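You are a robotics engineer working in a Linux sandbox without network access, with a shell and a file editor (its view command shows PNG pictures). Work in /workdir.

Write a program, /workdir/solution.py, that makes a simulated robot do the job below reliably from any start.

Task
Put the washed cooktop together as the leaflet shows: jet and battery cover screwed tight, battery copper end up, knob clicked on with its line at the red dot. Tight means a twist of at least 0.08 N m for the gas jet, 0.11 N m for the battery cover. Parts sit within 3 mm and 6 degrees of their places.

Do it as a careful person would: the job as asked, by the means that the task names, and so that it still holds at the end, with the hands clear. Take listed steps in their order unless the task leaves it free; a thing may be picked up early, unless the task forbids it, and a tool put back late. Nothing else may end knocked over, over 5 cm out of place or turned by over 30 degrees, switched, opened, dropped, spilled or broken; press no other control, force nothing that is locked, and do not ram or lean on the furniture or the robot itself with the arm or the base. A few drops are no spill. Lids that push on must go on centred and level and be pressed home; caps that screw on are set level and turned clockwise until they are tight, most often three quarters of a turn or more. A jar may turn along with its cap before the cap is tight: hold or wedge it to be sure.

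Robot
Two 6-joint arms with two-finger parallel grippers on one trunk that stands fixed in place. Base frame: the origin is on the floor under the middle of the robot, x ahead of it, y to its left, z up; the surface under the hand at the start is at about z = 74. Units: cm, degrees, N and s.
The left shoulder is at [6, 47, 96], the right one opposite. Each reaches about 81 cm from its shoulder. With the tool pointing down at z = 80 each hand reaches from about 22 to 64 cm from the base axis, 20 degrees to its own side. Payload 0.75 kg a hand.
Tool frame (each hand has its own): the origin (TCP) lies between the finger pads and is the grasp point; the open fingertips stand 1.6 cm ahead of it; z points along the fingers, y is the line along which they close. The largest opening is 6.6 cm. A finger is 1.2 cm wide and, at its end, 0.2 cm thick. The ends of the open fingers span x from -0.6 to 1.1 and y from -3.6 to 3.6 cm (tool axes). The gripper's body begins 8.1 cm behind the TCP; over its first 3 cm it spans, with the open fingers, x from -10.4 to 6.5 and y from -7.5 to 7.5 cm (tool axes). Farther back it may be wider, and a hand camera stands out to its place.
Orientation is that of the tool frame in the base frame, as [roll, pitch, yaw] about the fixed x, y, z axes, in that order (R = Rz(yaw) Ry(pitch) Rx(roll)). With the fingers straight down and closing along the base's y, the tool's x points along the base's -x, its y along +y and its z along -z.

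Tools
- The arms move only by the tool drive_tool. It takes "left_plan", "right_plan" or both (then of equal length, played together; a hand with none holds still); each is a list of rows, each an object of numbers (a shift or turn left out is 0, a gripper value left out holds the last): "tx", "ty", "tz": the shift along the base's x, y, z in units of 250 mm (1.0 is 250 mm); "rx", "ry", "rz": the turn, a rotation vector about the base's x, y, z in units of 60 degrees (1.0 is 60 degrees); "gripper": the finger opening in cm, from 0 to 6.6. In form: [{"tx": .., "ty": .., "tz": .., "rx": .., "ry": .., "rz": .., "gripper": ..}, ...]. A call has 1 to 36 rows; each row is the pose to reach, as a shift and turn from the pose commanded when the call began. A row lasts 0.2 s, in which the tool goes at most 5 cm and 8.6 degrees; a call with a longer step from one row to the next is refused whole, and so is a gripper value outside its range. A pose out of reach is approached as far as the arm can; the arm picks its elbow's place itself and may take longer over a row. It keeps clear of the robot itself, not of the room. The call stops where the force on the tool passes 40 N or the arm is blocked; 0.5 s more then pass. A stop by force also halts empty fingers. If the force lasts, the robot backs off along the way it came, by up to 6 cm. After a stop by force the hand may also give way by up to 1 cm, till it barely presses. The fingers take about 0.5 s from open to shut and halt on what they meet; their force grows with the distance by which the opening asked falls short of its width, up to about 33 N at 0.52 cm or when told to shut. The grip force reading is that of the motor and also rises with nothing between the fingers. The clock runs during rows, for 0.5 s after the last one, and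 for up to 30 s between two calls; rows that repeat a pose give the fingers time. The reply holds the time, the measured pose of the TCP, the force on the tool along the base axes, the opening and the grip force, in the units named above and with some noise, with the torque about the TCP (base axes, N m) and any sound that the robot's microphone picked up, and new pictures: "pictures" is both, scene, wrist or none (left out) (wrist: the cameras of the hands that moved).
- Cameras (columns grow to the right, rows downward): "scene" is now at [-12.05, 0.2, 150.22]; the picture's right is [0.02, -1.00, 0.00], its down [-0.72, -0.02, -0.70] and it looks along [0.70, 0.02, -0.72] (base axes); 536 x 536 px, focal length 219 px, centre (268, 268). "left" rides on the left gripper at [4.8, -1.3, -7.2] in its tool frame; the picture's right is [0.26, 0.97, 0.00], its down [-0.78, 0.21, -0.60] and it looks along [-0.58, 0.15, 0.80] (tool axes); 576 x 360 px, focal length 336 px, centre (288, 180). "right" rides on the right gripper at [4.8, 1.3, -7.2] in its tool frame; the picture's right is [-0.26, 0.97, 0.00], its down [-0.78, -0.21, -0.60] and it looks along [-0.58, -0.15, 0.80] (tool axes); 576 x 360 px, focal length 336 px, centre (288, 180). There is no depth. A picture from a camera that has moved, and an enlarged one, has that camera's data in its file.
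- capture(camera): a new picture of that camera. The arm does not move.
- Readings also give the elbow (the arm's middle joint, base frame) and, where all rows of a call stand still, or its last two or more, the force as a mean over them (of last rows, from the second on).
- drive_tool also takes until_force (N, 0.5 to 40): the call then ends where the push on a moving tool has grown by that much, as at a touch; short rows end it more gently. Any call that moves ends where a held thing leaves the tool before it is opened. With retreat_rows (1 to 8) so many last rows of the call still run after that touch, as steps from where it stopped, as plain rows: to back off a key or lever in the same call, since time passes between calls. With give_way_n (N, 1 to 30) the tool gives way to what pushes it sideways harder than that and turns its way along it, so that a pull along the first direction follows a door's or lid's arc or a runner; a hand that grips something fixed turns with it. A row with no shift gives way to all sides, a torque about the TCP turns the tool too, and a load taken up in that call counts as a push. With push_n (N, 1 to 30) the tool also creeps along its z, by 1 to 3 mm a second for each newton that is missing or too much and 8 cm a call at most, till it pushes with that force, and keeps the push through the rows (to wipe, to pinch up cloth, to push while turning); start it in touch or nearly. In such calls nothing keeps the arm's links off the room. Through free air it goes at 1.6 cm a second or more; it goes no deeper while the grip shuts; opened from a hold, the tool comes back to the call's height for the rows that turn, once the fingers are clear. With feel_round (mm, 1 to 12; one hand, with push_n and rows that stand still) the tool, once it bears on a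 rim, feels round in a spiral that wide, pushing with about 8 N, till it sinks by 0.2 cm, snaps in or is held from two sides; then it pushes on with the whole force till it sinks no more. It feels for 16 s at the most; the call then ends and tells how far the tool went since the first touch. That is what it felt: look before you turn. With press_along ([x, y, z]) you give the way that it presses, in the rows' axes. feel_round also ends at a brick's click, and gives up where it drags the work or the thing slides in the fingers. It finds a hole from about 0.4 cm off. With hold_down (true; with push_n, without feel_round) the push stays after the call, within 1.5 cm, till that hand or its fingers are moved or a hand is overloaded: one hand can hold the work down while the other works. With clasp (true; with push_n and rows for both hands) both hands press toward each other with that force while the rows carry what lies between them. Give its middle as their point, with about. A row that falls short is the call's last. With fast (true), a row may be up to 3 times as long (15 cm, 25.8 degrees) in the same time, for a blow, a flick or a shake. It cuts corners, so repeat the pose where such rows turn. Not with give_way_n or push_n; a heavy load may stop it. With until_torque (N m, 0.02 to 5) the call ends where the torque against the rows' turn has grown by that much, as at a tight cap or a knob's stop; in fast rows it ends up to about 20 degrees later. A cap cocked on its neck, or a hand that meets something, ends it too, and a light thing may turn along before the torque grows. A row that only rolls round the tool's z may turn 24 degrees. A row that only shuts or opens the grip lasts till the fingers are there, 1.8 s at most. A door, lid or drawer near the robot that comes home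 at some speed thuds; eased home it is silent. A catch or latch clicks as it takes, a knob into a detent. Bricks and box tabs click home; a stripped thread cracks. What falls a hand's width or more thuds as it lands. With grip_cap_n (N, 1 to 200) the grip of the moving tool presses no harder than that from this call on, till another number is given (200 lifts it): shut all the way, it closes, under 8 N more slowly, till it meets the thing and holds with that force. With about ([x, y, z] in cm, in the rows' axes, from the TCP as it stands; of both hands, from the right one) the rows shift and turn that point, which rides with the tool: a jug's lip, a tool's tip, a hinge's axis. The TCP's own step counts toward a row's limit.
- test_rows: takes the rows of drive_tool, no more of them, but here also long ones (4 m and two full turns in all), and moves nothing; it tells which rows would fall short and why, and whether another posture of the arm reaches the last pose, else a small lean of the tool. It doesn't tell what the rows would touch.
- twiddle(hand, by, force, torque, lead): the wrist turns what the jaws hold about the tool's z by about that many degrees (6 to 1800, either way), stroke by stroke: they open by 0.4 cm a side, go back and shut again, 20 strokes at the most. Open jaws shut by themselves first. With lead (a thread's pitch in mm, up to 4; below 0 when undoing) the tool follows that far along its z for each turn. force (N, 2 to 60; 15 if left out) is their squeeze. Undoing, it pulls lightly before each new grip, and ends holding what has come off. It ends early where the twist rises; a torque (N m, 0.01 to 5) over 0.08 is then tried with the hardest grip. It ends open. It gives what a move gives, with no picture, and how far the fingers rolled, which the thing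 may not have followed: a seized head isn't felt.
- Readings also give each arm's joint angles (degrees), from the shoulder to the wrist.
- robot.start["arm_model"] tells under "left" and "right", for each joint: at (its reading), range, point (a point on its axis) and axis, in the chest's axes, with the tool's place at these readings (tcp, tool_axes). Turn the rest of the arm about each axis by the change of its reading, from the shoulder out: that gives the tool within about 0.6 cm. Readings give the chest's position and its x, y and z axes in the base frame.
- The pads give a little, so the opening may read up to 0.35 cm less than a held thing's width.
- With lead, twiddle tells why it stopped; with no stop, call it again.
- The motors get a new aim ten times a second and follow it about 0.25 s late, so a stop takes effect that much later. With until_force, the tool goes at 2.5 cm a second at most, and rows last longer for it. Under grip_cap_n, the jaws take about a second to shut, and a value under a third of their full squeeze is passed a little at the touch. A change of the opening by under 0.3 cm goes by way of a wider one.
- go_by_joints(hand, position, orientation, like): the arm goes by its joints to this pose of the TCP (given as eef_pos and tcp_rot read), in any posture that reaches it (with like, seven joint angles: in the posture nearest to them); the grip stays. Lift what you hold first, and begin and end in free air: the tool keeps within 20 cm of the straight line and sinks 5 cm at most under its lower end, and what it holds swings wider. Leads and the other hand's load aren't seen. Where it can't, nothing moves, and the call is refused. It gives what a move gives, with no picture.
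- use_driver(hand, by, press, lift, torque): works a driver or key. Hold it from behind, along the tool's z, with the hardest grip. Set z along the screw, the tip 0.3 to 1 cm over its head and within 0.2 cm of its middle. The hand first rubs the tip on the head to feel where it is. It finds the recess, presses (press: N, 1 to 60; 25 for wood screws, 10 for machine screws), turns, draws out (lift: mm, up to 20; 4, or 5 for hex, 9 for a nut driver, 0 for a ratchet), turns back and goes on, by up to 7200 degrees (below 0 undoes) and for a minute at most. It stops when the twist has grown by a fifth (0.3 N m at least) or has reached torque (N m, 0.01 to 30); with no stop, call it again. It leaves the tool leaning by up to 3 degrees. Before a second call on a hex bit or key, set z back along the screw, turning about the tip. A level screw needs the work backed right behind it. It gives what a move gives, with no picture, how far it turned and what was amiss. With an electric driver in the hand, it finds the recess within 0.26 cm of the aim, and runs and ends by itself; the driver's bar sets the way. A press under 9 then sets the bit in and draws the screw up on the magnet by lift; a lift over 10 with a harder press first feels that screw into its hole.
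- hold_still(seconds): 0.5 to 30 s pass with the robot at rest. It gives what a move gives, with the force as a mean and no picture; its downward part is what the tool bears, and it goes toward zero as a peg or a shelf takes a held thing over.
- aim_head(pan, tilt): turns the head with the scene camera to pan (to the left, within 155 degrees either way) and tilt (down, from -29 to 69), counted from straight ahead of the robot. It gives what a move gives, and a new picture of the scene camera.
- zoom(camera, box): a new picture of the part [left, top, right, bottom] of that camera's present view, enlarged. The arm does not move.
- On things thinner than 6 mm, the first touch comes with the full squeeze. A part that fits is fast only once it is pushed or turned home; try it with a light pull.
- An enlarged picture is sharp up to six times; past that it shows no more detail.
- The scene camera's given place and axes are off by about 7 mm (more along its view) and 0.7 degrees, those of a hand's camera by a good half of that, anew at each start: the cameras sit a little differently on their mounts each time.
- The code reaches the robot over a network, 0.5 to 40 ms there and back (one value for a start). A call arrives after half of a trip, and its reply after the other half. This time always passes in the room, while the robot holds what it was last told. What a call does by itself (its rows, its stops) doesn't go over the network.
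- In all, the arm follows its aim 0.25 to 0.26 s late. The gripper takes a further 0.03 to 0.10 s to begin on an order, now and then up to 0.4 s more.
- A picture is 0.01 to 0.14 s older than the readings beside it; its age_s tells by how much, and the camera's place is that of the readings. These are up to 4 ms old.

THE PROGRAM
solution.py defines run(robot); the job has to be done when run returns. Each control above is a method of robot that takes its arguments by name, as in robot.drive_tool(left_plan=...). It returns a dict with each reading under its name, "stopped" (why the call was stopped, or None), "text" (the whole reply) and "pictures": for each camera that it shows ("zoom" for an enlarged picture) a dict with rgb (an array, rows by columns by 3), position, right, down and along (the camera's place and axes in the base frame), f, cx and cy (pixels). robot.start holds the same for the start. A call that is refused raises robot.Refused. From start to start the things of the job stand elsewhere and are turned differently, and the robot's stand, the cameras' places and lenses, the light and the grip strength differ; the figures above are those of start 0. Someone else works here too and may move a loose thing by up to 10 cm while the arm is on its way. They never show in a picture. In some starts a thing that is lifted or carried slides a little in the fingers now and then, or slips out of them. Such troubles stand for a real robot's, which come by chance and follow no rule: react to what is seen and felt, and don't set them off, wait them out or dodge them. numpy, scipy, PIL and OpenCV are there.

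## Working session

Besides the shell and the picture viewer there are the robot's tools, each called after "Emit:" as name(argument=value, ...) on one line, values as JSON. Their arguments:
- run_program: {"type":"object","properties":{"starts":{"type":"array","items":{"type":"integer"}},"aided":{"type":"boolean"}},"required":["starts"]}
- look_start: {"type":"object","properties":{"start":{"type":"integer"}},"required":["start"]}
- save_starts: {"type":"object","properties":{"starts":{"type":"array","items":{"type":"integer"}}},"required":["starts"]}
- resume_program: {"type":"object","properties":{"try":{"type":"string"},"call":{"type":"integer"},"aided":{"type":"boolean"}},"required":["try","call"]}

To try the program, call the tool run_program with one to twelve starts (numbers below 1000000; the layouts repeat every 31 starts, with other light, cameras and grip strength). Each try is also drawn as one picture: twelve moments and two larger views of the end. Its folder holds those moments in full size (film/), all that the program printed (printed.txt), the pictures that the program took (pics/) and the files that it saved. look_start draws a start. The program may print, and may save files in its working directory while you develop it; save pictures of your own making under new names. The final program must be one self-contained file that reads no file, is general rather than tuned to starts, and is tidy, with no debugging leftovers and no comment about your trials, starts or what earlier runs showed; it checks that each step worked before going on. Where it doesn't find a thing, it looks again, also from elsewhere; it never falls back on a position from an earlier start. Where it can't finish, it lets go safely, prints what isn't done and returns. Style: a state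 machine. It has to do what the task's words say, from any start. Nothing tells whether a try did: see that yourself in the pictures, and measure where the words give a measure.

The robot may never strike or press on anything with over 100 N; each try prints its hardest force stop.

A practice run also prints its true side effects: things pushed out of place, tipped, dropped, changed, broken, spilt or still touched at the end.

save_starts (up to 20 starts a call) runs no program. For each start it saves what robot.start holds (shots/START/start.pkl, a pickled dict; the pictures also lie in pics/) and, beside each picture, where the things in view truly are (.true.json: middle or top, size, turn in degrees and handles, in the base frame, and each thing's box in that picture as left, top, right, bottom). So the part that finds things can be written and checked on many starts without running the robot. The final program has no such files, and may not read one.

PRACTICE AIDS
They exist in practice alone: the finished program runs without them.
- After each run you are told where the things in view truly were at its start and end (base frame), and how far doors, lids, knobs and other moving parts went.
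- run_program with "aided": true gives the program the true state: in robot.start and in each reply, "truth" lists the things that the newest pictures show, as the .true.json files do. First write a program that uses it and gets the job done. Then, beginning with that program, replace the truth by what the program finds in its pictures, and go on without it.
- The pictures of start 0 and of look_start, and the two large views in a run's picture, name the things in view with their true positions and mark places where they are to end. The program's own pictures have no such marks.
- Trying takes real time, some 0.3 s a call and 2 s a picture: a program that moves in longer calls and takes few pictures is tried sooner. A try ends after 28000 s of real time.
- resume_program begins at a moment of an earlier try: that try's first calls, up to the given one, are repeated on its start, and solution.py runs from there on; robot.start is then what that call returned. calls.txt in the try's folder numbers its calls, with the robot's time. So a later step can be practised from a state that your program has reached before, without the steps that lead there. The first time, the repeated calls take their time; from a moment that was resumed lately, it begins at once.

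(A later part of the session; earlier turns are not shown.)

```bash
cd /workdir; cat src/g_scene.py
```

```text
# ---------------------------------------------------------------- what stands on the table

ON_A_LEVEL = np.array([2, 2, 0.01, 0.01, 0.01, 10])    # how far a thing that stands flat may be off
LYING_LOOSE = np.array([1, 1, 0.15, 5, 5, 15])         # and one that may lean on something
PROPPED = np.array([0.6, 0.6, 0.6, 10, 10, 10])        # and one that may lie on something
JUST_SEEN = np.array([0.12, 0.12, 0.05, 1, 1, 1.5])     # and one that was measured a moment ago
CLEAR, LIKELY, FAINT = 0.56, 0.42, 0.33     # scores that tell a part: sought, expected, just seen


def resting(shape, rest, place):
    """The shape in one of its rests, with its middle over a place, at every heading that matters."""
    alike = shape.round and abs(rest[2, 2]) > 0.99
    middle = apply(rest, shape.centre)
    rest = shift(-middle[0], -middle[1]) @ rest
    return [Thing(shape, pose(at=place) @ turn(2, angle) @ rest)
            for angle in ([0] if alike else range(0, 360, 30 if shape is CAP else 15))]


def upended(part):
    return part.at(part.pose @ shift(z=2 * part.shape.centre[2]) @ turn(0, 180))


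def lookalikes(part):
    """The part turned and upended in the ways that leave its axis where it is."""
    angles = [0] if part.shape.round else range(0, 360, 90)
    return [twin.at(twin.pose @ turn(2, angle)) for twin in (part, upended(part)) for angle in angles]


def doubt(part, others):
    """How much less a match is worth for being sunk in the other things or afloat over them."""
    return 0.3 * max(abs(gaps_to(others, part.probes, 1).min()) - 0.25, 0)


def patches(view, shape, others):
    """How well each pixel goes with a shape's colours, and where other things could account for it."""
    colours = set(shape.colours) & set(COLOURS[:4]) or {"white"}
    alike = [thing for thing in others if thing.shape not in (COOKTOP, TRAY, RACK_TRAY, TABLE, WALL)]
    if "dark" in colours:
        trims = {COOKTOP: COOKTOP_TRIM, RACK_TRAY: RACK}
        alike += [Thing(trims[thing.shape], thing.pose) for thing in others if thing.shape in trims]
    return sum(view.colour_maps[COLOURS.index(colour)] for colour in colours), view.covered(alike)


class Cloud:
    """For each cell of a box, how well several views agree that a part of some shape is there."""

    def __init__(self, views, shape, others, low, high, cell):
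        self.shape, self.low, self.cell = shape, np.array(low), cell
        axes = [np.arange(*ends, cell) for ends in zip(low, high)]
        self.points = np.stack(np.meshgrid(*axes, indexing="ij"), -1).reshape(-1, 3)
        total, count = np.log(0.4), 0.7
        for view in views:
            patch, taken = patches(view, shape, others)
            pixels = view.project(self.points)
            telling = view.shows(self.points) & ~view.read(taken, pixels)
            total, count = total + telling * np.log(view.read(patch, pixels) + 0.05), count + telling
        values = np.exp(total / count) * (count > 1)
        bright = np.flatnonzero(values > 0.15)
        values[bright] *= gaps_to(others, self.points[bright], 0.1) > -0.1
        self.values = values.reshape([len(axis) for axis in axes])

    def guesses(self, count):
        """Poses of the part, unlike each other, in which it lies best within the cloud."""
        shape, chance = self.shape, np.random.default_rng(0)
        field = np.pad(gaussian_filter(self.values, 0.8) - 0.6 * gaussian_filter(self.values, 4), 1)
        probes = chance.permutation(shape.probes)[:48]
        weights = field[1:-1, 1:-1, 1:-1].ravel().clip(1e-4) ** 2
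        turns = Rotation.from_quat(chance.normal(size=(30000, 4)))
        places = self.points[chance.choice(len(weights), len(turns), p=weights / weights.sum())]
        places += turns.apply(shape.centre - chance.choice(probes, len(turns)))
        for scatter in (12, 8, 5, 3, 0):
            axes = turns.as_matrix()
            cells = (places[:, None] + (probes - shape.centre) @ axes.transpose(0, 2, 1) - self.low) / self.cell
            cells = np.clip(cells + 1.5, 0, np.array(field.shape) - 1).astype(int)
            order = np.argsort(-field[tuple(cells.T)].mean(0))[:3000]
            marks = np.c_[places / shape.radius, axes[..., 2], axes[..., 0] * (not shape.round)]
            best = []
            while len(order) and len(best) < count:
                best.append(order[0])
                order = order[norm(marks[order] - marks[order[0]]) > 0.4]
            if not scatter:
                return [Thing(shape, pose(axes[k], places[k]) @ shift(*-shape.centre)) for k in best]
            best = np.repeat(best, 100)
            jolts = chance.normal(size=(len(best), 6)) * np.radians(scatter)
            turns = Rotation.from_rotvec(jolts[:, 3:]) * turns[best]
            places = places[best] + jolts[:, :3] * shape.radius / 2


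def find_on_level(view, shape, place, reach, yaws, others=()):
    """Looks for a large thing that stands somewhere round a place, by its edges alone."""
    step = 3 * view.pixel_size(place[:3, 3])
    shifts = corners(steps(reach[0], step), steps(reach[1], step), [0])
    best = (0, place)
    for yaw in yaws:
        T = place @ turn(2, yaw)
        scores = edge_scores(view, Thing(shape, T), others, shifts, 100)
        if scores.max() > best[0]:
            best = (scores.max(), pose(at=shifts[scores.argmax()]) @ T)
    return refine(Thing(shape, best[1]), [view], others, ON_A_LEVEL, reaches=(8, 6, 4, 3, 2))


class Scene:
    """The things on the table, as far as they are known."""

    def __init__(self, cooktop):
        self.cooktop = Thing(COOKTOP, cooktop)
        self.trays = []
        self.furniture = [Thing(TABLE, shift(z=TABLE_TOP)), Thing(TRUNK, np.eye(4))]
        self.loose, self.fitted = [], []
        self.mistaken = []      # the latest sightings that a closer look did not bear out
        self.backdrop = []      # the head's first views, each with the things that were there then

    @property
    def things(self):
        foot = Thing(COOKTOP_FOOT, self.cooktop.pose)
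        return [self.cooktop, foot, *self.trays, *self.furniture, *self.loose, *self.fitted]

    def without(self, part):
        return [thing for thing in self.things if thing is not part]

    def place_of(self, step):
        return self.cooktop.pose @ step.place

    def rise_for(self, part):
        """How far a part has to go straight up to be free of what is round it."""
        return 4.0 if part.shape in (SUPPORT, BATTERY) else 2.5

    def floor(self, point):
        """The height of the level that a thing at this point stands on."""
        x, y, _ = apply(inverse(self.cooktop.pose), point)
        if -18.5 < x < 11.5 and abs(y) < 12.5:
            return self.cooktop.pose[2, 3]
        for tray in self.trays:
            x, y, _ = apply(inverse(tray.pose), point)
            if abs(x) < 16 and abs(y) < 15.5:
                return TABLE_TOP + TRAY_FLOOR
        return TABLE_TOP

    def free_spots(self, shape, side):
        """Level places with room for a part, on one side of the cooktop or on it, the best first."""
        grid = list(corners(np.arange(-16, 13, 2), side * np.arange(20, 54, 2), [0]))
        grid = apply(self.cooktop.pose, grid + ([(-14, 0, 0)] if shape.radius < 4 else []))
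        grid[:, 2] = [self.floor(point) for point in grid]
        ring = np.array([turn(2, angle)[:3, 0] for angle in range(0, 360, 20)])
        radii = np.arange(0.5, shape.radius + 6)
        points = grid[:, None, None] + radii[:, None, None] * ring + 0.8 * UP
        free = gaps_to(self.things, points.reshape(-1, 3), 1).reshape(points.shape[:3]).min(2) > 0.6
        room = np.cumprod(free, 1).sum(1) - shape.radius
        spots = []
        for k in np.argsort(norm(grid[:, :2] - (42, 30 * side)) / 10 - room):
            if room[k] > 0.5 and all(norm(grid[k] - spot) > 7 for spot in spots):
                spots.append(grid[k])
        return spots[:6]

    def spots(self, view, shape):
        """The strength and the place of the patches of a shape's colour that nothing accounts for."""
        patch, taken = patches(view, shape, self.things)
        points = view.on_level(np.stack(np.meshgrid(*map(np.arange, view.size)), -1), TABLE_TOP)
        x, y, _ = np.moveaxis(apply(inverse(self.cooktop.pose), points), -1, 0)
        usual = 0
        for old, things in self.backdrop:
            was, known = patches(old, shape, things)
            was = cv2.dilate((was * ~known).astype(np.float32), np.ones((3, 3), np.uint8))
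            usual = np.maximum(usual, old.read(was, old.project(points)) * old.shows(points, 0))
        patch = (patch - 0.85 * usual).clip(0) * ~taken * ((x > -23.5) & (x < 40) & (y > -62) & (y < 68))
        size = shape.radius / view.pixel_size(view.on_level(view.size / 2, TABLE_TOP))
        density = cv2.GaussianBlur(patch.astype(np.float32), (0, 0), min(size / 2, 30))
        spots = []
        while len(spots) < 8 and density.max() > 0.06:
            _, strength, _, pixel = cv2.minMaxLoc(density)
            cv2.circle(density, pixel, int(1.2 * size) + 2, 0, -1)
            for level in (self.cooktop.pose[2, 3], TABLE_TOP + TRAY_FLOOR):
                point = view.on_level(pixel, level + min(shape.centre[2], 2.5))
                if abs(self.floor(point) - level) < 1:
                    spots.append((strength, np.r_[point[:2], self.floor(point)]))
        return spots

    def likely_places(self, views, shape):
        """The places of the spots in several views, each once, the strongest first."""
        spots, places = [spot for view in views for spot in self.spots(view, shape)], []
        for _, place in sorted(spots, key=lambda spot: -spot[0]):
            if all(norm(place - other) > 4 for other in places):
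                places.append(place)
        return places

    def search(self, view, shape):
        """The best match for an upright part of this shape in a view, and its likeness."""
        others, best = self.things, (None, 0.0)
        rests = [rest for rest in shape.rests if tilt(rest) < 40]
        reach = (0.8 * shape.radius + 0.3,) * 2 + (0,)
        for _, place in self.spots(view, shape):
            near = [thing for thing in others
                    if thing.shape.radius > 10 or norm(thing.centre - place) < 25]
            guesses = [guess for rest in rests for guess in resting(shape, rest, place)]
            thing, score = snap([view], guesses, near, reach, ON_A_LEVEL)
            if score > best[1] and self.has_room_for(thing, self.mistaken):
                best = (thing, score)
        return best

    def has_room_for(self, part, barred=(), overlap=0.6):
        taken = self.loose + self.fitted + [thing for thing in barred if thing.shape is part.shape]
        gaps = gaps_to(taken, part.probes, 1)
        clear = gaps.min() > -0.3 and np.mean(gaps < 0.15) < 0.25
        return clear and gaps_to(self.things, part.probes, 1).min() > -overlap

    def hunt(self, views, shape, others, place):
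        """The best match for a part that lies in any position round a place, and its likeness."""
        reach = 1.5 * shape.radius + 1
        low, high = np.maximum(place - reach, (-np.inf, -np.inf, TABLE_TOP)), place + reach
        views = [view for view in views if view.shows(place, -40)] or views
        guesses = Cloud(views, shape, others, low, high, shape.radius / 10).guesses(40)
        reach = np.full(3, shape.radius / 4)
        rough = [snap(views, guesses[k::4], others, reach, PROPPED) for k in range(4)]
        rough += [snap(views, [twin], others, reach, PROPPED)
                  for part, _ in rough for twin in lookalikes(part)[1:] if doubt(twin, others) < 0.5]
        best, _ = max(rough, key=lambda match: match[1] - doubt(match[0], others))
        return confirm(views, best, others, (0.2, 0.2, 0.2), PROPPED)

    def look_closer(self, views, part):
        """A part as close views show it, and how well; it may lie otherwise than was thought."""
        shape, others, matches = part.shape, self.without(part), []
        floor = np.r_[part.centre[:2], self.floor(part.centre)]

        def consider(guess, reach, unusual=False):
            thing, score = confirm(views, guess, others, (reach, reach, 0), LYING_LOOSE)
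            score -= doubt(thing, others) + 0.04 * (unusual or tilt(thing.pose) > 40)
            matches.append((thing, score))
            matches.sort(key=lambda match: -match[1])

        consider(part, 1.0)
        for rest in shape.rests:
            if matches[0][1] < CLEAR or shape in (CAP, KNOB) and tilt(rest) < 40:
                guesses = resting(shape, rest, floor)
                consider(snap(views, guesses, others, (1, 1, 0), LYING_LOOSE)[0], 0.6)
        if matches[0][1] < CLEAR:
            consider(self.hunt(views, shape, others, part.centre)[0], 0.2, unusual=True)
        part, score = matches[0]
        if shape is RING and tilt(part.pose) > 90:      # it is the same either way up
            part = upended(part)
        return part, score

    def find_cooktop(self, view, others=()):
        """Follows the cooktop, with what is fitted to it; tells whether it has been moved."""
        old = self.cooktop.pose
        fit = find_on_level(view, COOKTOP, old, (11, 11), steps(9, 3), [*self.fitted, *others])
        moved = fit.agreement > 0.6 and norm(difference(fit.pose, old) / (1, 1, 1, 4, 4, 4)) > 0.15
        if moved:
            self.cooktop = self.cooktop.at(fit.pose)
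            self.fitted = [part.at(fit.pose @ inverse(old) @ part.pose) for part in self.fitted]
        return moved

    def find_furniture(self, wide, left, right):
        """Finds the trays, the leaflet and the wall in the head's views."""
        on_table = shift(z=-PLATE_HEIGHT) @ self.cooktop.pose
        self.trays, self.furniture = [], self.furniture[:2]
        for view, shape, y in ((left, TRAY, 31), (right, RACK_TRAY, -31)):
            fit = find_on_level(view, shape, on_table @ shift(-4, y), (12, 10), steps(15, 2.5), self.things)
            self.trays += [Thing(shape, fit.pose)] if fit.agreement > 0.4 else []
        fit = find_on_level(wide, LEAFLET, on_table @ shift(24), (14, 14), steps(24, 2), self.things)
        self.furniture += [Thing(LEAFLET, fit.pose)] if fit.agreement > 0.6 else []
        fit = find_on_level(wide, TABLE_EDGE, on_table @ shift(15, -66), (0, 12), steps(9, 1), self.things)
        self.furniture += [Thing(WALL, fit.pose @ shift(y=3))] if fit.agreement > 0.4 else []

    @property
    def racked(self):
        """The pan supports as they would stand in their rack."""
        racks = [tray.pose for tray in self.trays if tray.shape is RACK_TRAY]
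        return [Thing(SUPPORT, rack @ slot) for rack, slot in product(racks, RACK_SLOTS)]

    def find_expected(self, views, guesses):
        """Adds those of some guessed parts that the views bear out."""
        for guess in guesses:
            others = self.things + [other for other in guesses if norm(other.centre - guess.centre) > 2]
            if self.has_room_for(guess, self.mistaken, 1.0):
                part, score = max((snap([view], [guess], others, (0.4, 0.4, 0), (.3, .3, .01, 1, 1, 2), step=0.3)
                                   for view in views), key=lambda match: match[1])
                self.loose += [part] if score > CLEAR - 0.1 else []

    def find_parts(self, views, wanted):
        """Adds what the views show of the wanted shapes, standing upright, the clearest first."""

        def search(shape):
            return max((self.search(view, shape) for view in views),
                       key=lambda match: match[1], default=(None, 0))

        wanted = list(wanted)
        for shapes in ([GUARD], set(wanted) - {GUARD}):
            matches = {shape: search(shape) for shape in shapes if shape in wanted}
            while matches:
                shape = max(matches, key=lambda shape: matches[shape][1])
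                part, score = matches.pop(shape)
                if score < CLEAR:
                    break
                if self.has_room_for(part):
                    self.loose.append(part)
                    wanted.remove(shape)
                if shape in wanted:
                    matches[shape] = search(shape)
```

```bash
cd /workdir; cat src/h_plan.py
```

```text
# ---------------------------------------------------------------- room to move

class Space:
    """The things that an arm has to keep clear of."""

    def __init__(self, things):
        self.things = things
        self.centres = np.array([thing.centre for thing in things])
        self.radii = np.array([thing.shape.radius for thing in things])

    def gap(self, body, far):
        """How far a body is from the nearest thing, up to `far`."""
        apart = norm(self.centres - body.centre) - self.radii - body.shape.radius
        near = [thing for thing, gap in zip(self.things, apart) if gap < far]
        if not near:
            return far
        points = np.concatenate([thing.probes for thing in near])
        return min(gaps_to(near, body.probes, far).min(), gaps_to([body], points, far).min())

    def room(self, arm, q, opening, most=3.0):
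        """The least gap round an arm, as a multiple of what each of its pieces needs."""
        bodies = arm.fingers(arm.tool_at(q), opening) + arm.body(q)
        for body, need in zip(bodies, (0.12, 0.4, 0.6, 0.8)):
            most = min(most, self.gap(body, most * need) / need)
            if most < 1:
                break
        return most

    def passage(self, arm, postures, opening, load):
        """The least gap along a way, as a share of what is wanted so far from its ends."""
        fine = [postures[0]]
        for a, b in zip(postures, postures[1:]):
            fine += list(np.linspace(a, b, int(norm((b - a) * JOINT_SWEEP) / 2.5) + 2)[1:])
        gone = np.cumsum(norm(np.diff(fine, axis=0) * JOINT_SWEEP))
        least = 1.0
        for q, wanted in zip(fine[1:], np.minimum(0.3 * np.minimum(gone, gone[-1] - gone), 2.5)):
            if wanted > 0.3 and least > 0:
                T = arm.tool_at(q)
                bodies = arm.fingers(T, opening) + arm.body(q)[:2]
                bodies += [load.at(T @ load.pose)] if load else []
                least = min(least, *[self.gap(body, wanted) / wanted for body in bodies])
        return least

    def route(self, arm, goal, opening, load=None):
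        """Postures that lead an arm to a goal, over or round the things."""
        start, best = arm.q, (0.35, None)
        lifts = [np.array([0, -up, bend, 0, 0, 0]) for up, bend in
                 ((0, 0), (6, 2), (12, 5), (20, 10), (8, -3), (30, 25))]
        ways = [[start + a, goal + b] for a, b in product(lifts, lifts)]
        ways.sort(key=lambda way: norm(way[0] - start) + norm(way[1] - goal))
        ways += [[start + a, arm.parked, goal + b] for a, b in product(lifts[:4], lifts[:4])]
        for way in ways:
            way = [np.clip(q, JOINT_LOW, JOINT_HIGH) for q in way] + [goal]
            share = self.passage(arm, [start] + way, opening, load)
            if share > best[0]:
                best = (share, way)
            if share > 0.95:
                break
        if best[1] is None:
            raise Trouble(f"no free way for the {arm.side} arm")
        return best[1]


# ---------------------------------------------------------------- ways to hold a part

PAD_MIDDLE = 0.25       # along the tool's x
BACK_OFF = 3.5          # how far from a part the open hand starts to close in
ACROSS, ENDWISE = turn(2, 90), turn(0, 90)


@dataclass(eq=False)
class Pinch:
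    """A place where a part can be gripped."""
    frame: np.ndarray       # on the part; the fingers close along its y
    width: float
    ahead: float            # how far ahead of the TCP that place is to lie
    cost: float = 0.0
    skew: int = 0           # how far askew the part may stand; the closing fingers turn it straight
    fits: bool = True       # whether the part may be set in its place by it, and not just picked up


PINCHES = {
    JET: [Pinch(shift(z=1.25), 1.72, 0.95), Pinch(shift(z=0.6), 1.72, 1.15, 1.5)],
    GUARD: [Pinch(shift(y=6.93, z=1.1) @ turn(0, -14), 0.2, 1.0)],
    CUP: [Pinch(shift(z=2.75), 5.8, 0.6), Pinch(shift(z=0.8), 4.04, 0.9, 2, fits=False)],
    RING: [Pinch(shift(z=1.05), 5.8, 1.1)],
    CROWN: [Pinch(shift(z=2.6), 3.4, 1.15), Pinch(shift(z=1.8), 3.4, 0.8, 1),
            Pinch(shift(z=1.5) @ ENDWISE, 3.0, 0.8, 2, fits=False)],
    CAP: [Pinch(shift(z=1.2), 3.8, 1.05), Pinch(shift(z=0.95), 3.8, 1.15, 1.5)],
    SUPPORT: [Pinch(shift(0, 0, 5.0), 1.0, 0.4), Pinch(shift(0.2, 0, 7.3), 1.0, 0.3, 0.1),
              Pinch(shift(2.2, 0, 7.6), 1.0, 0.5, 0.5), Pinch(shift(4.2, 0, 7.9), 1.0, 0.8, 1.5),
              Pinch(shift(z=4.2) @ ACROSS, 1.56, 0.9, 0.3), Pinch(shift(z=3.1) @ ACROSS, 1.56, 0.8, 0.2),
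              Pinch(shift(z=1.5), 1.0, 0.6, 0.5),
              *[Pinch(shift(z=z) @ ACROSS, 1.56, 1.35, 1.5, fits=False) for z in (5.0, 3.4, 1.6)],
              Pinch(shift(2.2, 0, 7.5) @ ENDWISE @ turn(2, 8), 1.77, 1.35, 2.5, fits=False)],
    BATTERY: [Pinch(shift(z=4.4), 1.4, 0.9), Pinch(shift(z=2.8), 1.4, 1.2, 1),
              Pinch(shift(z=0.8), 1.4, 1.2, 1, fits=False),
              Pinch(shift(z=2.5) @ ENDWISE, 5.0, 1.15, 2, fits=False)],
    KNOB: [Pinch(shift(z=2.3), 1.15, 0.95, skew=15), Pinch(shift(z=2.35), 1.15, 1.1, 0.7, skew=60),
           *[Pinch(shift(x, 0, 2.35), 1.15, 1.1, 1.2, skew=30) for x in (-1, 1)],
           Pinch(shift(z=2.1) @ ACROSS, 3.9, 0.6, 0.8), Pinch(shift(z=0.4), 4.2, 1.1, 1.5),
           Pinch(shift(z=0.4) @ ACROSS, 4.2, 1.1, 1.5, fits=False)],
    COVER: [Pinch(shift(z=1.7), 2.96, 0.7), Pinch(shift(z=0.7), 2.96, 1.0, 1.5),
            Pinch(shift(z=1.3) @ ENDWISE, 2.6, 0.8, 2, fits=False)],
}


@dataclass(eq=False)
class Hold:
    shape: Shape
    pinch: Pinch
    tool: np.ndarray        # in the part's frame

    @property
    def opening(self):
        return min(self.pinch.width + 1.1 + self.pinch.skew / 24, WIDEST)

    def spins(self, picking=False):
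        """The turns about the part's own axis that leave this the same hold."""
        if self.shape.round:
            return range(0, 360, 10)
        return steps(self.pinch.skew * picking, 15)


@lru_cache(maxsize=None)
def holds_on(shape):
    """The holds in which the hand touches a part at the pinch alone."""
    part, holds = Space([Thing(shape, np.eye(4))]), []
    flips = [0] if shape.round and shape is not GUARD else [0, 180]
    for pinch, lean, flip in product(PINCHES[shape], range(-180, 180, 6), flips):
        if shape.round and lean and pinch.frame[2, 1] > 0.9:
            continue
        tool = pinch.frame @ leaning(0, lean) @ turn(2, flip) @ shift(-PAD_MIDDLE, 0, -pinch.ahead)
        bodies = finger_shape(pinch.width + 0.5), knuckle_shape(pinch.width), palm_shape(0)
        if all(part.gap(Thing(body, tool), 1) > need for body, need in zip(bodies, (0.1, 0.3, 0.5))):
            holds.append(Hold(shape, pinch, tool))
    return holds


@dataclass
class Berth:
    """How an arm meets a part that stands somewhere."""
    arm: Arm
    hold: Hold
    spin: float
    tool: np.ndarray
    cost: float
    away: np.ndarray = None     # the way by which the open hand comes and goes
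    stroke: float = 0.0         # how far the arm can turn the part clockwise from here

    @property
    def gripping(self):
        width = self.hold.pinch.width
        return max(width - 0.55, 0.12) < self.arm.opening < width + 0.4


def strain(arm, T):
    """How awkward a tool pose is for an arm; infinite where it is out of reach."""
    if T[2, 2] > 0.3:
        return np.inf
    q = arm.joints_for(T)
    spare = np.minimum(q - JOINT_LOW, JOINT_HIGH - q)
    if spare.min() < 0.4:
        return np.inf
    twisted = (q[3] / 150) ** 2 + (q[5] / 250) ** 2
    stretched = 0.8 * ramp(q[2], 90, 35) ** 2
    cramped = (ramp(spare, 22, 0) ** 2 + ramp(spare, 2.5, 0)).sum()
    tried = sum(0.7 * ramp(norm(T[:3, :3] - other[:3, :3]).sum(), 1.2, 0)
                for other in arm.shunned if norm(T[:3, 3] - other[:3, 3]) < 8)
    return cramped + stretched + twisted + tried + 0.6 * (1 + T[2, 2])


def berths(arm, hold, place, rise, picking=False):
    """The berths in reach for a hold on a part that also rises from its place, the easiest first."""
    found = []
    for spin in hold.spins(picking):
        T = place @ turn(2, spin) @ hold.tool
        cost = strain(arm, T)
        if cost < np.inf:
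            cost = max(cost, strain(arm, shift(z=rise) @ T))
            cost += abs(spin) / 30 * (not hold.shape.round) + hold.pinch.cost / 2
            found.append(Berth(arm, hold, spin, T, cost))
    return sorted([berth for berth in found if berth.cost < np.inf], key=lambda berth: berth.cost)


def cleared(berth, space, rise):
    """The berth with its way out and the cost of its tightness, or None if it lacks room."""
    arm, opening, T = berth.arm, berth.hold.opening, berth.tool
    there = space.room(arm, arm.joints_for(T), opening)
    if there < 1:
        return None
    there = min(there, space.room(arm, arm.joints_for(shift(z=rise) @ T), opening))
    room, best = 0.7, None
    for away in (-T[:3, 2], unit(UP - T[:3, 2]), UP):
        way = [arm.joints_for(pose(at=away * out) @ T) for out in (1.0, 2.2, BACK_OFF)]
        if allowed(way[-1]) and there > room + 0.3:
            along = min(there, *[space.room(arm, q, opening) for q in way])
            if along > room + 0.3:
                room, best = along, away
    return None if best is None else replace(berth, cost=berth.cost + 0.5 * (3 - room), away=best)


def best_berth(candidates, space, rise):
    best = None
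    for berth in candidates:
        if best and berth.cost >= best.cost:
            break
        berth = cleared(berth, space, rise)
        if berth and (not best or berth.cost < best.cost):
            best = berth
    return best


def screwing_berth(candidates, space, rise):
    """The berth from which a part is best turned clockwise, in long strokes."""
    free, strokes = {}, []
    for berth in candidates:
        q = berth.arm.joints_for(berth.tool)
        if berth.cost < 2.8 and space.room(berth.arm, q, berth.hold.opening, 1.5) >= 1.5:
            free[berth.spin] = (berth, q)
    for spin, (berth, last) in free.items():
        cost = berth.cost
        for stroke in range(10, 130, 10):
            further, q = free.get((spin - stroke) % 360, (None, last))
            if further is None or np.abs(q - last).max() > 40:
                break
            cost, last = max(cost, further.cost), q
            strokes.append(replace(berth, cost=cost + 80 / stroke, stroke=stroke))
    strokes = sorted([berth for berth in strokes if berth.stroke >= 30], key=lambda berth: berth.cost)
    return best_berth(strokes[:12], space, rise)


# ---------------------------------------------------------------- plans

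MEETING_POINT = np.array([40.0, 0.0, 100.0])
HAND_OVER, PUT_DOWN = 1.5, 3.0      # what a change of hold costs


@dataclass
class Meeting:
    """Two hands on one part in the air."""
    giving: Berth
    taking: Berth
    cost: float


def hand_bodies(berth, T, outs):
    opening = berth.hold.opening
    shapes = finger_shape(opening), knuckle_shape(opening), berth.arm.palm
    return [Thing(shape, T @ shift(z=-out)) for out in outs for shape in shapes]


def meeting(giver, taker, spin, space):
    """Where the arms of two berths can have their holds on one part, or None."""
    a, b = giver.hold.tool, turn(2, spin) @ taker.hold.tool
    giving = Space(hand_bodies(giver, a, [0]))
    needs = (0.35, 1.0, 1.5) * 2
    if any(giving.gap(body, 1.5) < need for body, need in zip(hand_bodies(taker, b, (0, 1.5)), needs)):
        return None
    facing = Rotation.align_vectors([[0, taker.arm.outward, 0]], [a[:3, 2] - b[:3, 2]])[0].as_matrix()
    middle = pose(at=-(a[:3, 3] + b[:3, 3]) / 2)
    places = [pose(at=MEETING_POINT) @ turn(1, angle) @ pose(facing) @ middle for angle in range(0, 360, 15)]
    costs = [strain(giver.arm, place @ a) + strain(taker.arm, place @ b) for place in places]
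    if min(costs) == np.inf:
        return None
    place = places[np.argmin(costs)]
    pair = [replace(berth, tool=place @ T, away=-(place @ T)[:3, 2]) for berth, T in ((giver, a), (taker, b))]
    postures = [berth.arm.joints_for(berth.tool) for berth in pair]
    for berth, q, other in zip(pair, postures, (1, 0)):
        around = Space(space.things + pair[other].arm.body(postures[other])[1:])
        if around.room(berth.arm, q, berth.hold.opening) < 2.9:
            return None
    return Meeting(*pair, min(costs) / 2)


def varied(found):
    """The cheapest berths, thinned so that no two have nearly the same hold."""
    kept = []
    for berth in sorted(filter(None, found), key=lambda berth: berth.cost):
        if not any(other.arm is berth.arm and other.hold.pinch is berth.hold.pinch
                   and norm(difference(other.hold.tool, berth.hold.tool)[3:]) < 15 for other in kept):
            kept.append(berth)
    return kept[:40]


class Planner:
    """Finds the holds that take a part from where it is to the place of a step."""

    def __init__(self, rig, scene, step):
        self.rig, self.scene, self.step = rig, scene, step
        self.space = Space([thing for thing in scene.things
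                            if thing not in scene.loose or thing.shape is not step.shape])
        self.picking = lru_cache(maxsize=None)(self.picking)

    def placing(self, arm, hold):
        step = self.step
        if not hold.pinch.fits:
            return None
        rise = step.hover - step.let_go
        candidates = berths(arm, hold, self.scene.place_of(step) @ shift(z=step.let_go), rise)
        return (screwing_berth if step.fastening == "screw" else best_berth)(candidates, self.space, rise)

    def picking(self, arm, hold, part):
        rise, space = self.scene.rise_for(part), Space([part, *self.scene.without(part)])
        return best_berth(berths(arm, hold, part.pose, rise, picking=True), space, rise)

    @cached_property
    def endings(self):
        """All the ways to set the part in its place, the cheapest first."""
        found = [self.placing(arm, hold) for arm in self.rig.arms for hold in holds_on(self.step.shape)]
        if not any(found):
            raise Trouble(f"the place of the {self.step.name} is out of reach")
        return sorted(filter(None, found), key=lambda berth: berth.cost)

    def direct(self, part):
        """The cost and the berth of the best pick whose hold serves at the part's place too."""
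        best = (np.inf, None)
        for ending in self.endings:
            pick = ending.cost < best[0] and self.picking(ending.arm, ending.hold, part)
            if pick and ending.cost + pick.cost < best[0]:
                best = (ending.cost + pick.cost, pick)
        return best

    def passing(self, givers, takers=None):
        """The best meeting in which the other arm takes the part, by default in an ending's hold."""
        pairs, best = [], None
        for giver, taker in product(givers, takers or varied(self.endings)):
            for spin in taker.hold.spins()[::3] if giver.arm is not taker.arm else []:
                a, b = giver.hold.tool, turn(2, spin) @ taker.hold.tool
                alike, close = a[:3, 2] @ b[:3, 2], ramp(norm(a[:3, 3] - b[:3, 3]), 4, 0)
                if alike < 0.6 - 0.6 * close:
                    pairs.append((giver.cost + taker.cost + alike / 2 + close, giver, taker, spin))
        for cost, giver, taker, spin in sorted(pairs, key=lambda pair: pair[0])[:600]:
            if best and cost + HAND_OVER > best.cost - 0.4:
                break
            met = meeting(giver, taker, spin, self.space)
            if met and (not best or cost + HAND_OVER + met.cost < best.cost):
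                best = replace(met, cost=cost + HAND_OVER + met.cost)
        return best

    def relaying(self, giver):
        """The first of two meetings that bring the part back to the giver's arm in a better hold."""
        other = self.rig.other(giver.arm)
        takers = [Berth(other, hold, 0, None, hold.pinch.cost) for hold in holds_on(self.step.shape)[::7]]
        for _ in range(12):
            met = self.passing([giver], takers)
            if not met or self.passing([met.taking]):
                return met
            takers = [taker for taker in takers if taker.hold is not met.taking.hold]

    def putting_down(self, arm, hold, useful=True, taken=None):
        """A free place for a held part, and the berth there; if `useful`, one with a direct pick."""
        shape, best, space = hold.shape, (np.inf, None, None), Space(self.scene.without(taken))
        firm = [rest for rest in shape.rests if (60 if shape is SUPPORT else -1) < tilt(rest) < 100]
        for spot, rest in product(self.scene.free_spots(shape, arm.outward), firm if useful else shape.rests):
            for part in resting(shape, rest, spot)[::2]:
                berth = best_berth(berths(arm, hold, part.pose, 2.5), space, 2.5)
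                if berth and berth.cost < best[0]:
                    cost = berth.cost + (self.direct(part)[0] if useful else 0)
                    best = (cost, part, berth) if cost < best[0] else best
            if best[1]:
                break
        return best

    def fetching(self, part):
        """The cost and the berth of the best pick, with a change of hold on the way if need be."""
        best = self.direct(part)
        if best[0] > self.endings[0].cost + HAND_OVER + 1.5:
            picks = varied(self.picking(arm, hold, part)
                           for arm in self.rig.arms for hold in holds_on(part.shape))
            met = self.passing(picks)
            if met and met.cost < best[0]:
                best = (met.cost, self.picking(met.giving.arm, met.giving.hold, part))
            for pick in picks[:6]:
                if best[0] > pick.cost + PUT_DOWN + 2:
                    cost = pick.cost + PUT_DOWN + self.putting_down(pick.arm, pick.hold, taken=part)[0]
                    best = (cost, pick) if cost < best[0] else best
            if picks and not best[1]:
                best = (picks[0].cost + 5 * PUT_DOWN, picks[0])
        return best
```

```bash
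cd /workdir; sed -n 1,300p src/i_job.py
```

```text
# ---------------------------------------------------------------- looking from a hand

def vantage(arm, thing, others, views, distances):
    """A posture from which an arm sees a thing well, and from another side than some views do."""
    points, ranked = thing.probes[::len(thing.probes) // 40 + 1], []
    rays = [unit(thing.centre - view.eye) for view in views]
    for way in product((-60, -30, 0, 30, 60), (-25, -10, 5, 20, 35, 50), (0, -60, 60), distances):
        T = viewpoint(arm, thing.centre, *way, thing.shape.radius)
        cost = strain(arm, T)
        if cost < np.inf:
            q, eye = arm.joints_for(T), (T @ arm.mount)[:3, 3]
            apart = min([norm(np.cross(ray, unit(thing.centre - eye))) for ray in rays], default=0)
            trip = norm((q - arm.q) * JOINT_SWEEP)
            steep = max(unit(eye - thing.centre)[2] - 0.5, 0) if views else 0
            ranked.append((0.2 * cost + way[3] / 90 + trip / 300 + steep - min(apart, 0.8), q, eye))
    fixed, moving, best = Space([thing, *others]), Space(arm.rig.other(arm).whole()), (np.inf, None)
    for cost, q, eye in sorted(ranked, key=lambda entry: entry[0]):
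        if cost < best[0]:
            cost += 1.5 * hidden(eye, points, others + moving.things).mean()
        if cost < best[0]:
            bodies = arm.fingers(arm.tool_at(q), WIDEST) + arm.body(q)[:2]
            if all(fixed.gap(body, 3) > 2.5 and moving.gap(body, 6) > 5.5 for body in bodies):
                best = (cost, q)
    return best[1]


def in_hand(views, part, tool, others):
    """A held part as the views show it, where it may have slid or swung between the fingers."""
    pinch = tool @ shift(PAD_MIDDLE, 0, 0.8)
    spread = (0.4, 0.15, 0.4, 4, 8, 3)
    found, score = confirm(views, part, others, (0.6, 0.2, 0.6), spread, pinch)
    if score < CLEAR:
        swung = [part.at(pinch @ turn(1, angle) @ inverse(pinch) @ part.pose) for angle in steps(48, 6)]
        second = snap(views, swung, others, (1.5, 0.25, 1.5), spread, pinch, 0.25)
        return second if second[1] > score + 0.04 else (found, score)
    return found, score


def misplacement(part, place):
    """How far a part is from a place: sideways, upwards, and by what angle."""
    place = uprighted(part.pose, place) if part.shape.round else place
    error = difference(part.pose, place)
    return norm(error[:2]), error[2], norm(error[3:])


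# ---------------------------------------------------------------- the job

PATIENCE = 9        # how many troubles one step may have
# Middles and radii, from the cooktop: the whole table, the left and the right tray, the back right,
# the cooktop itself, and the rest of the left side, where a dropped part may roll to.
HEAD_VIEWS = [(5, 0, 70), (-4, 34, 28), (-7, -35, 24), (14, -34, 24), (0, 0, 26), (20, 36, 24), (-4, 58, 24)]


class Screwing:
    """How far a part has been screwed on, and what the hand has felt in doing so."""

    def __init__(self, step):
        self.step, self.turns = step, 0.0
        self.stops = 0                          # strokes that the twist has stopped since it ran free
        self.running, self.bearing = [], []     # torques read before and after the thread's end

    @property
    def early(self):
        """Whether so much thread is left that a stop is likely to come from the arm's friction."""
        return self.turns < 0.85 * self.step.turns

    @property
    def limit(self):
        """The torque at which the next stroke is to stop; it sinks while the fingers slip sooner."""
        margin = max(1.85 - 0.2 * len(self.bearing), 1.25)
        return margin * self.step.twist + 0.03 * self.stops * self.early

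    def note(self, angle, torque, stopped):
        self.turns += angle / 360
        if stopped:
            self.stops += 1
        elif self.early:
            self.stops = 0
            self.running.append(torque)
        elif self.turns > self.step.turns:
            self.bearing.append(torque)

    @property
    def tight(self):
        """Whether the twist stops the hand again and again, or is high while the fingers slip."""
        if self.stops >= (4 if self.early else 2):
            return True
        if len(self.bearing) < 4 or not self.running:
            return False
        return np.mean(self.bearing[-4:]) - np.median(self.running) > 1.25 * self.step.twist

    @property
    def over(self):
        return self.tight or self.turns > self.step.turns + 3


class State(Enum):
    CALIBRATE = auto()
    SURVEY = auto()
    CHOOSE = auto()
    PICK = auto()
    CARRY = auto()
    HAND_OVER = auto()
    PUT_DOWN = auto()
    ALIGN = auto()
    INSERT = auto()
    CLICK = auto()
    START_THREAD = auto()
    TIGHTEN = auto()
    CHECK = auto()
    RECOVER = auto()
    FINISH = auto()


class Job:
    """The state machine. Each state is the method of its name, and returns the next state."""

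    def __init__(self, robot):
        self.rig = Rig(robot)
        picture = robot.start["pictures"]["scene"]
        self.head, self.head_steel = given_place(picture), None
        self.head_lens = {key: picture[key] for key in ("f", "cx", "cy")}
        self.scene, self.planner, self.meeting = None, None, None
        self.todo = list(STEPS)
        self.part = None        # the part of the present step, where it stands
        self.berth = None       # the arm, hold and pose of the grasp in progress
        self.load = None        # the held part, in the tool's frame
        self.seated = False     # whether the part is on its seat, so that it is not to be lifted
        self.clicked = False
        self.screwing = None
        self.troubles = 0

    def run(self):
        state = State.CALIBRATE
        while state:
            try:
                state = getattr(self, state.name.lower())()
            except Trouble as trouble:
                print(f"{state.name.lower()}: {trouble}")
                self.troubles += 1
                state = State.RECOVER if self.troubles < PATIENCE + 4 else None
        if self.todo:
            print("Not done:", ", ".join(step.name for step in self.todo))

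    @property
    def step(self):
        return self.todo[0]

    @property
    def arm(self):
        return self.berth.arm

    @property
    def free_arm(self):
        return self.rig.other(self.arm)

    @property
    def held(self):
        return self.load.at(self.arm.tool @ self.load.pose)

    def goal(self, height):
        """The pose that the held part is to have at a height over its place."""
        place = self.scene.place_of(self.step) @ shift(z=height)
        return uprighted(self.held.pose, place) if self.step.shape.round else place

    # ------------------------------------------------------------ moving

    def go(self, arm, q, opening=None):
        carrying = self.load and arm is self.arm
        things = self.scene.things + self.rig.other(arm).whole()
        if not carrying and (self.load or self.seated):
            things.append(self.held if self.load else self.part)
        width = max(arm.opening, opening or 0)
        arm.travel(Space(things).route(arm, q, width, self.load if carrying else None), opening)

    def park(self, *arms):
        for arm in arms:
            if not arm.is_parked:
                self.go(arm, arm.parked)

    def approach(self, berth):
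        """Brings the open hand to where it begins to close in."""
        arm, back = berth.arm, pose(at=berth.away * BACK_OFF) @ berth.tool
        self.go(arm, arm.joints_for(back), berth.hold.opening)
        arm.settle(back, within=0.2)

    def close_in(self, berth):
        """Takes the open hand the rest of the way and shuts it; if that fails, it backs off."""
        arm = berth.arm
        try:
            arm.settle(pose(at=berth.away * (BACK_OFF - 0.3)) @ berth.tool, within=0.2)
            if arm.advance(berth.tool, away=berth.away) > 0.3:
                raise Trouble(f"the fingers meet something on their way to the {self.step.name}")
            arm.settle(berth.tool, within=0.12)
            self.grasp(berth)
        except Trouble:
            self.back_off(berth)
            raise

    def grasp(self, berth):
        berth.arm.grip(0)
        if not berth.gripping:
            raise Trouble(f"the fingers did not get the {self.step.name}")

    def back_off(self, berth):
        arm = berth.arm
        arm.follow([arm.q])
        arm.grip(berth.hold.opening)
        arm.slide(pose(at=berth.away * (BACK_OFF + 0.5)) @ arm.tool)

    def release(self):
        """Opens the hand and backs away; the part stays where it is."""
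        self.part, self.load = self.held, None
        self.back_off(self.berth)

    def stroke(self):
        """Turns the held part clockwise, opens and comes back. The first stroke also presses."""
        arm, first = self.arm, self.screwing.turns == 0
        if first:
            arm.advance(self.goal(-0.5), self.load.pose)
        else:
            arm.relax()
        start, axis = arm.tool, self.held.pose[:3, 3]
        stopped = arm.swing(axis, -self.berth.stroke, pushing=first, until_torque=self.screwing.limit)
        angle = difference(start, arm.tool)[5]
        self.screwing.note(angle, arm.reading("ft_torque")[2], stopped and "torque" in stopped)
        arm.follow([arm.q])
        arm.grip(self.berth.hold.opening)
        arm.swing(axis, angle)
        if stopped and "torque" not in stopped:
            raise Trouble(f"the {arm.side} arm was stopped: {stopped}")

    def on_thread(self, berth):
        """A screwing berth at the part that is on its thread, wherever the cooktop now stands."""
        place = self.scene.place_of(self.step) @ shift(z=self.step.let_go / 2)
        return replace(berth, tool=place @ turn(2, berth.spin) @ berth.hold.tool)

    # ------------------------------------------------------------ looking

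    def head_view(self, target, radius):
        return self.rig.look("scene", self.head_lens, lambda: self.head, self.head_steel, target, radius)

    def follow_cooktop(self, *others):
        if self.scene.find_cooktop(self.head_view(self.scene.cooktop.centre, 26), others):
            self.planner = Planner(self.rig, self.scene, self.step)

    def watch(self, arm, thing, views, radius):
        """Adds a view of a thing by a free hand, which goes to where it sees well, if it can."""
        q = vantage(arm, thing, self.scene.without(thing), views, (19, 25, 31) if radius else (32, 38))
        if q is not None:
            self.go(arm, q, WIDEST)
            views.append(arm.look(thing.centre, radius))

    def arm_near(self, point):
        """The arm on the side of a point; the other one makes way."""
        arm = self.rig.left if point[1] > 0 else self.rig.right
        self.park(self.rig.other(arm))
        return arm

    def wide_looks(self, arm, place, count, head_view):
        """Views of all that is round a place, from other sides than the head's."""
        views = [head_view]
        for _ in range(count):
            self.watch(arm, Thing(GUARD, pose(at=place + 2 * UP)), views, None)
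        return views[1:]

    def inspect(self, guess):
        """A loose part that the scene does not list, as a hand sees it from near, and how well."""
        arm, views = self.arm_near(guess.centre), []
        self.scene.loose.append(guess)
        for _ in range(2):
            self.watch(arm, guess, views, guess.shape.radius + 3)
        self.scene.loose.remove(guess)
        return self.scene.look_closer(views or [self.head_view(guess.centre, 12)], guess)

    def track_down(self, views, count):
        """Looks for missing parts, in any position, at the strongest patches in the head's views."""
        scene = self.scene
        for shape in self.missing():
            for place in scene.likely_places(views, shape)[:count]:
                looks = self.wide_looks(self.arm_near(place), place, 2, views[0])
                part, score = scene.hunt(views + looks, shape, scene.things, place + UP)
                if score > FAINT - 0.1:
                    part, score = self.inspect(part)
                if score > LIKELY and scene.has_room_for(part):
                    scene.loose.append(part)
                    break

    def second_looks(self, part, count):
        """Views of a part by both hands, set right by the cooktop; the free one moves `count` times."""
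        radius, views, tools, arm = part.shape.radius + 3, [self.arm.look()], [], self.free_arm
        for _ in range(count or int(arm.is_parked)):
            self.watch(arm, part, views, radius)
            tools += [self.arm.tool] * (len(views) - 1 - len(tools))
        if tools:
            views[0] = self.arm.look()
        else:
            views.append(arm.look(part.centre, radius))
```

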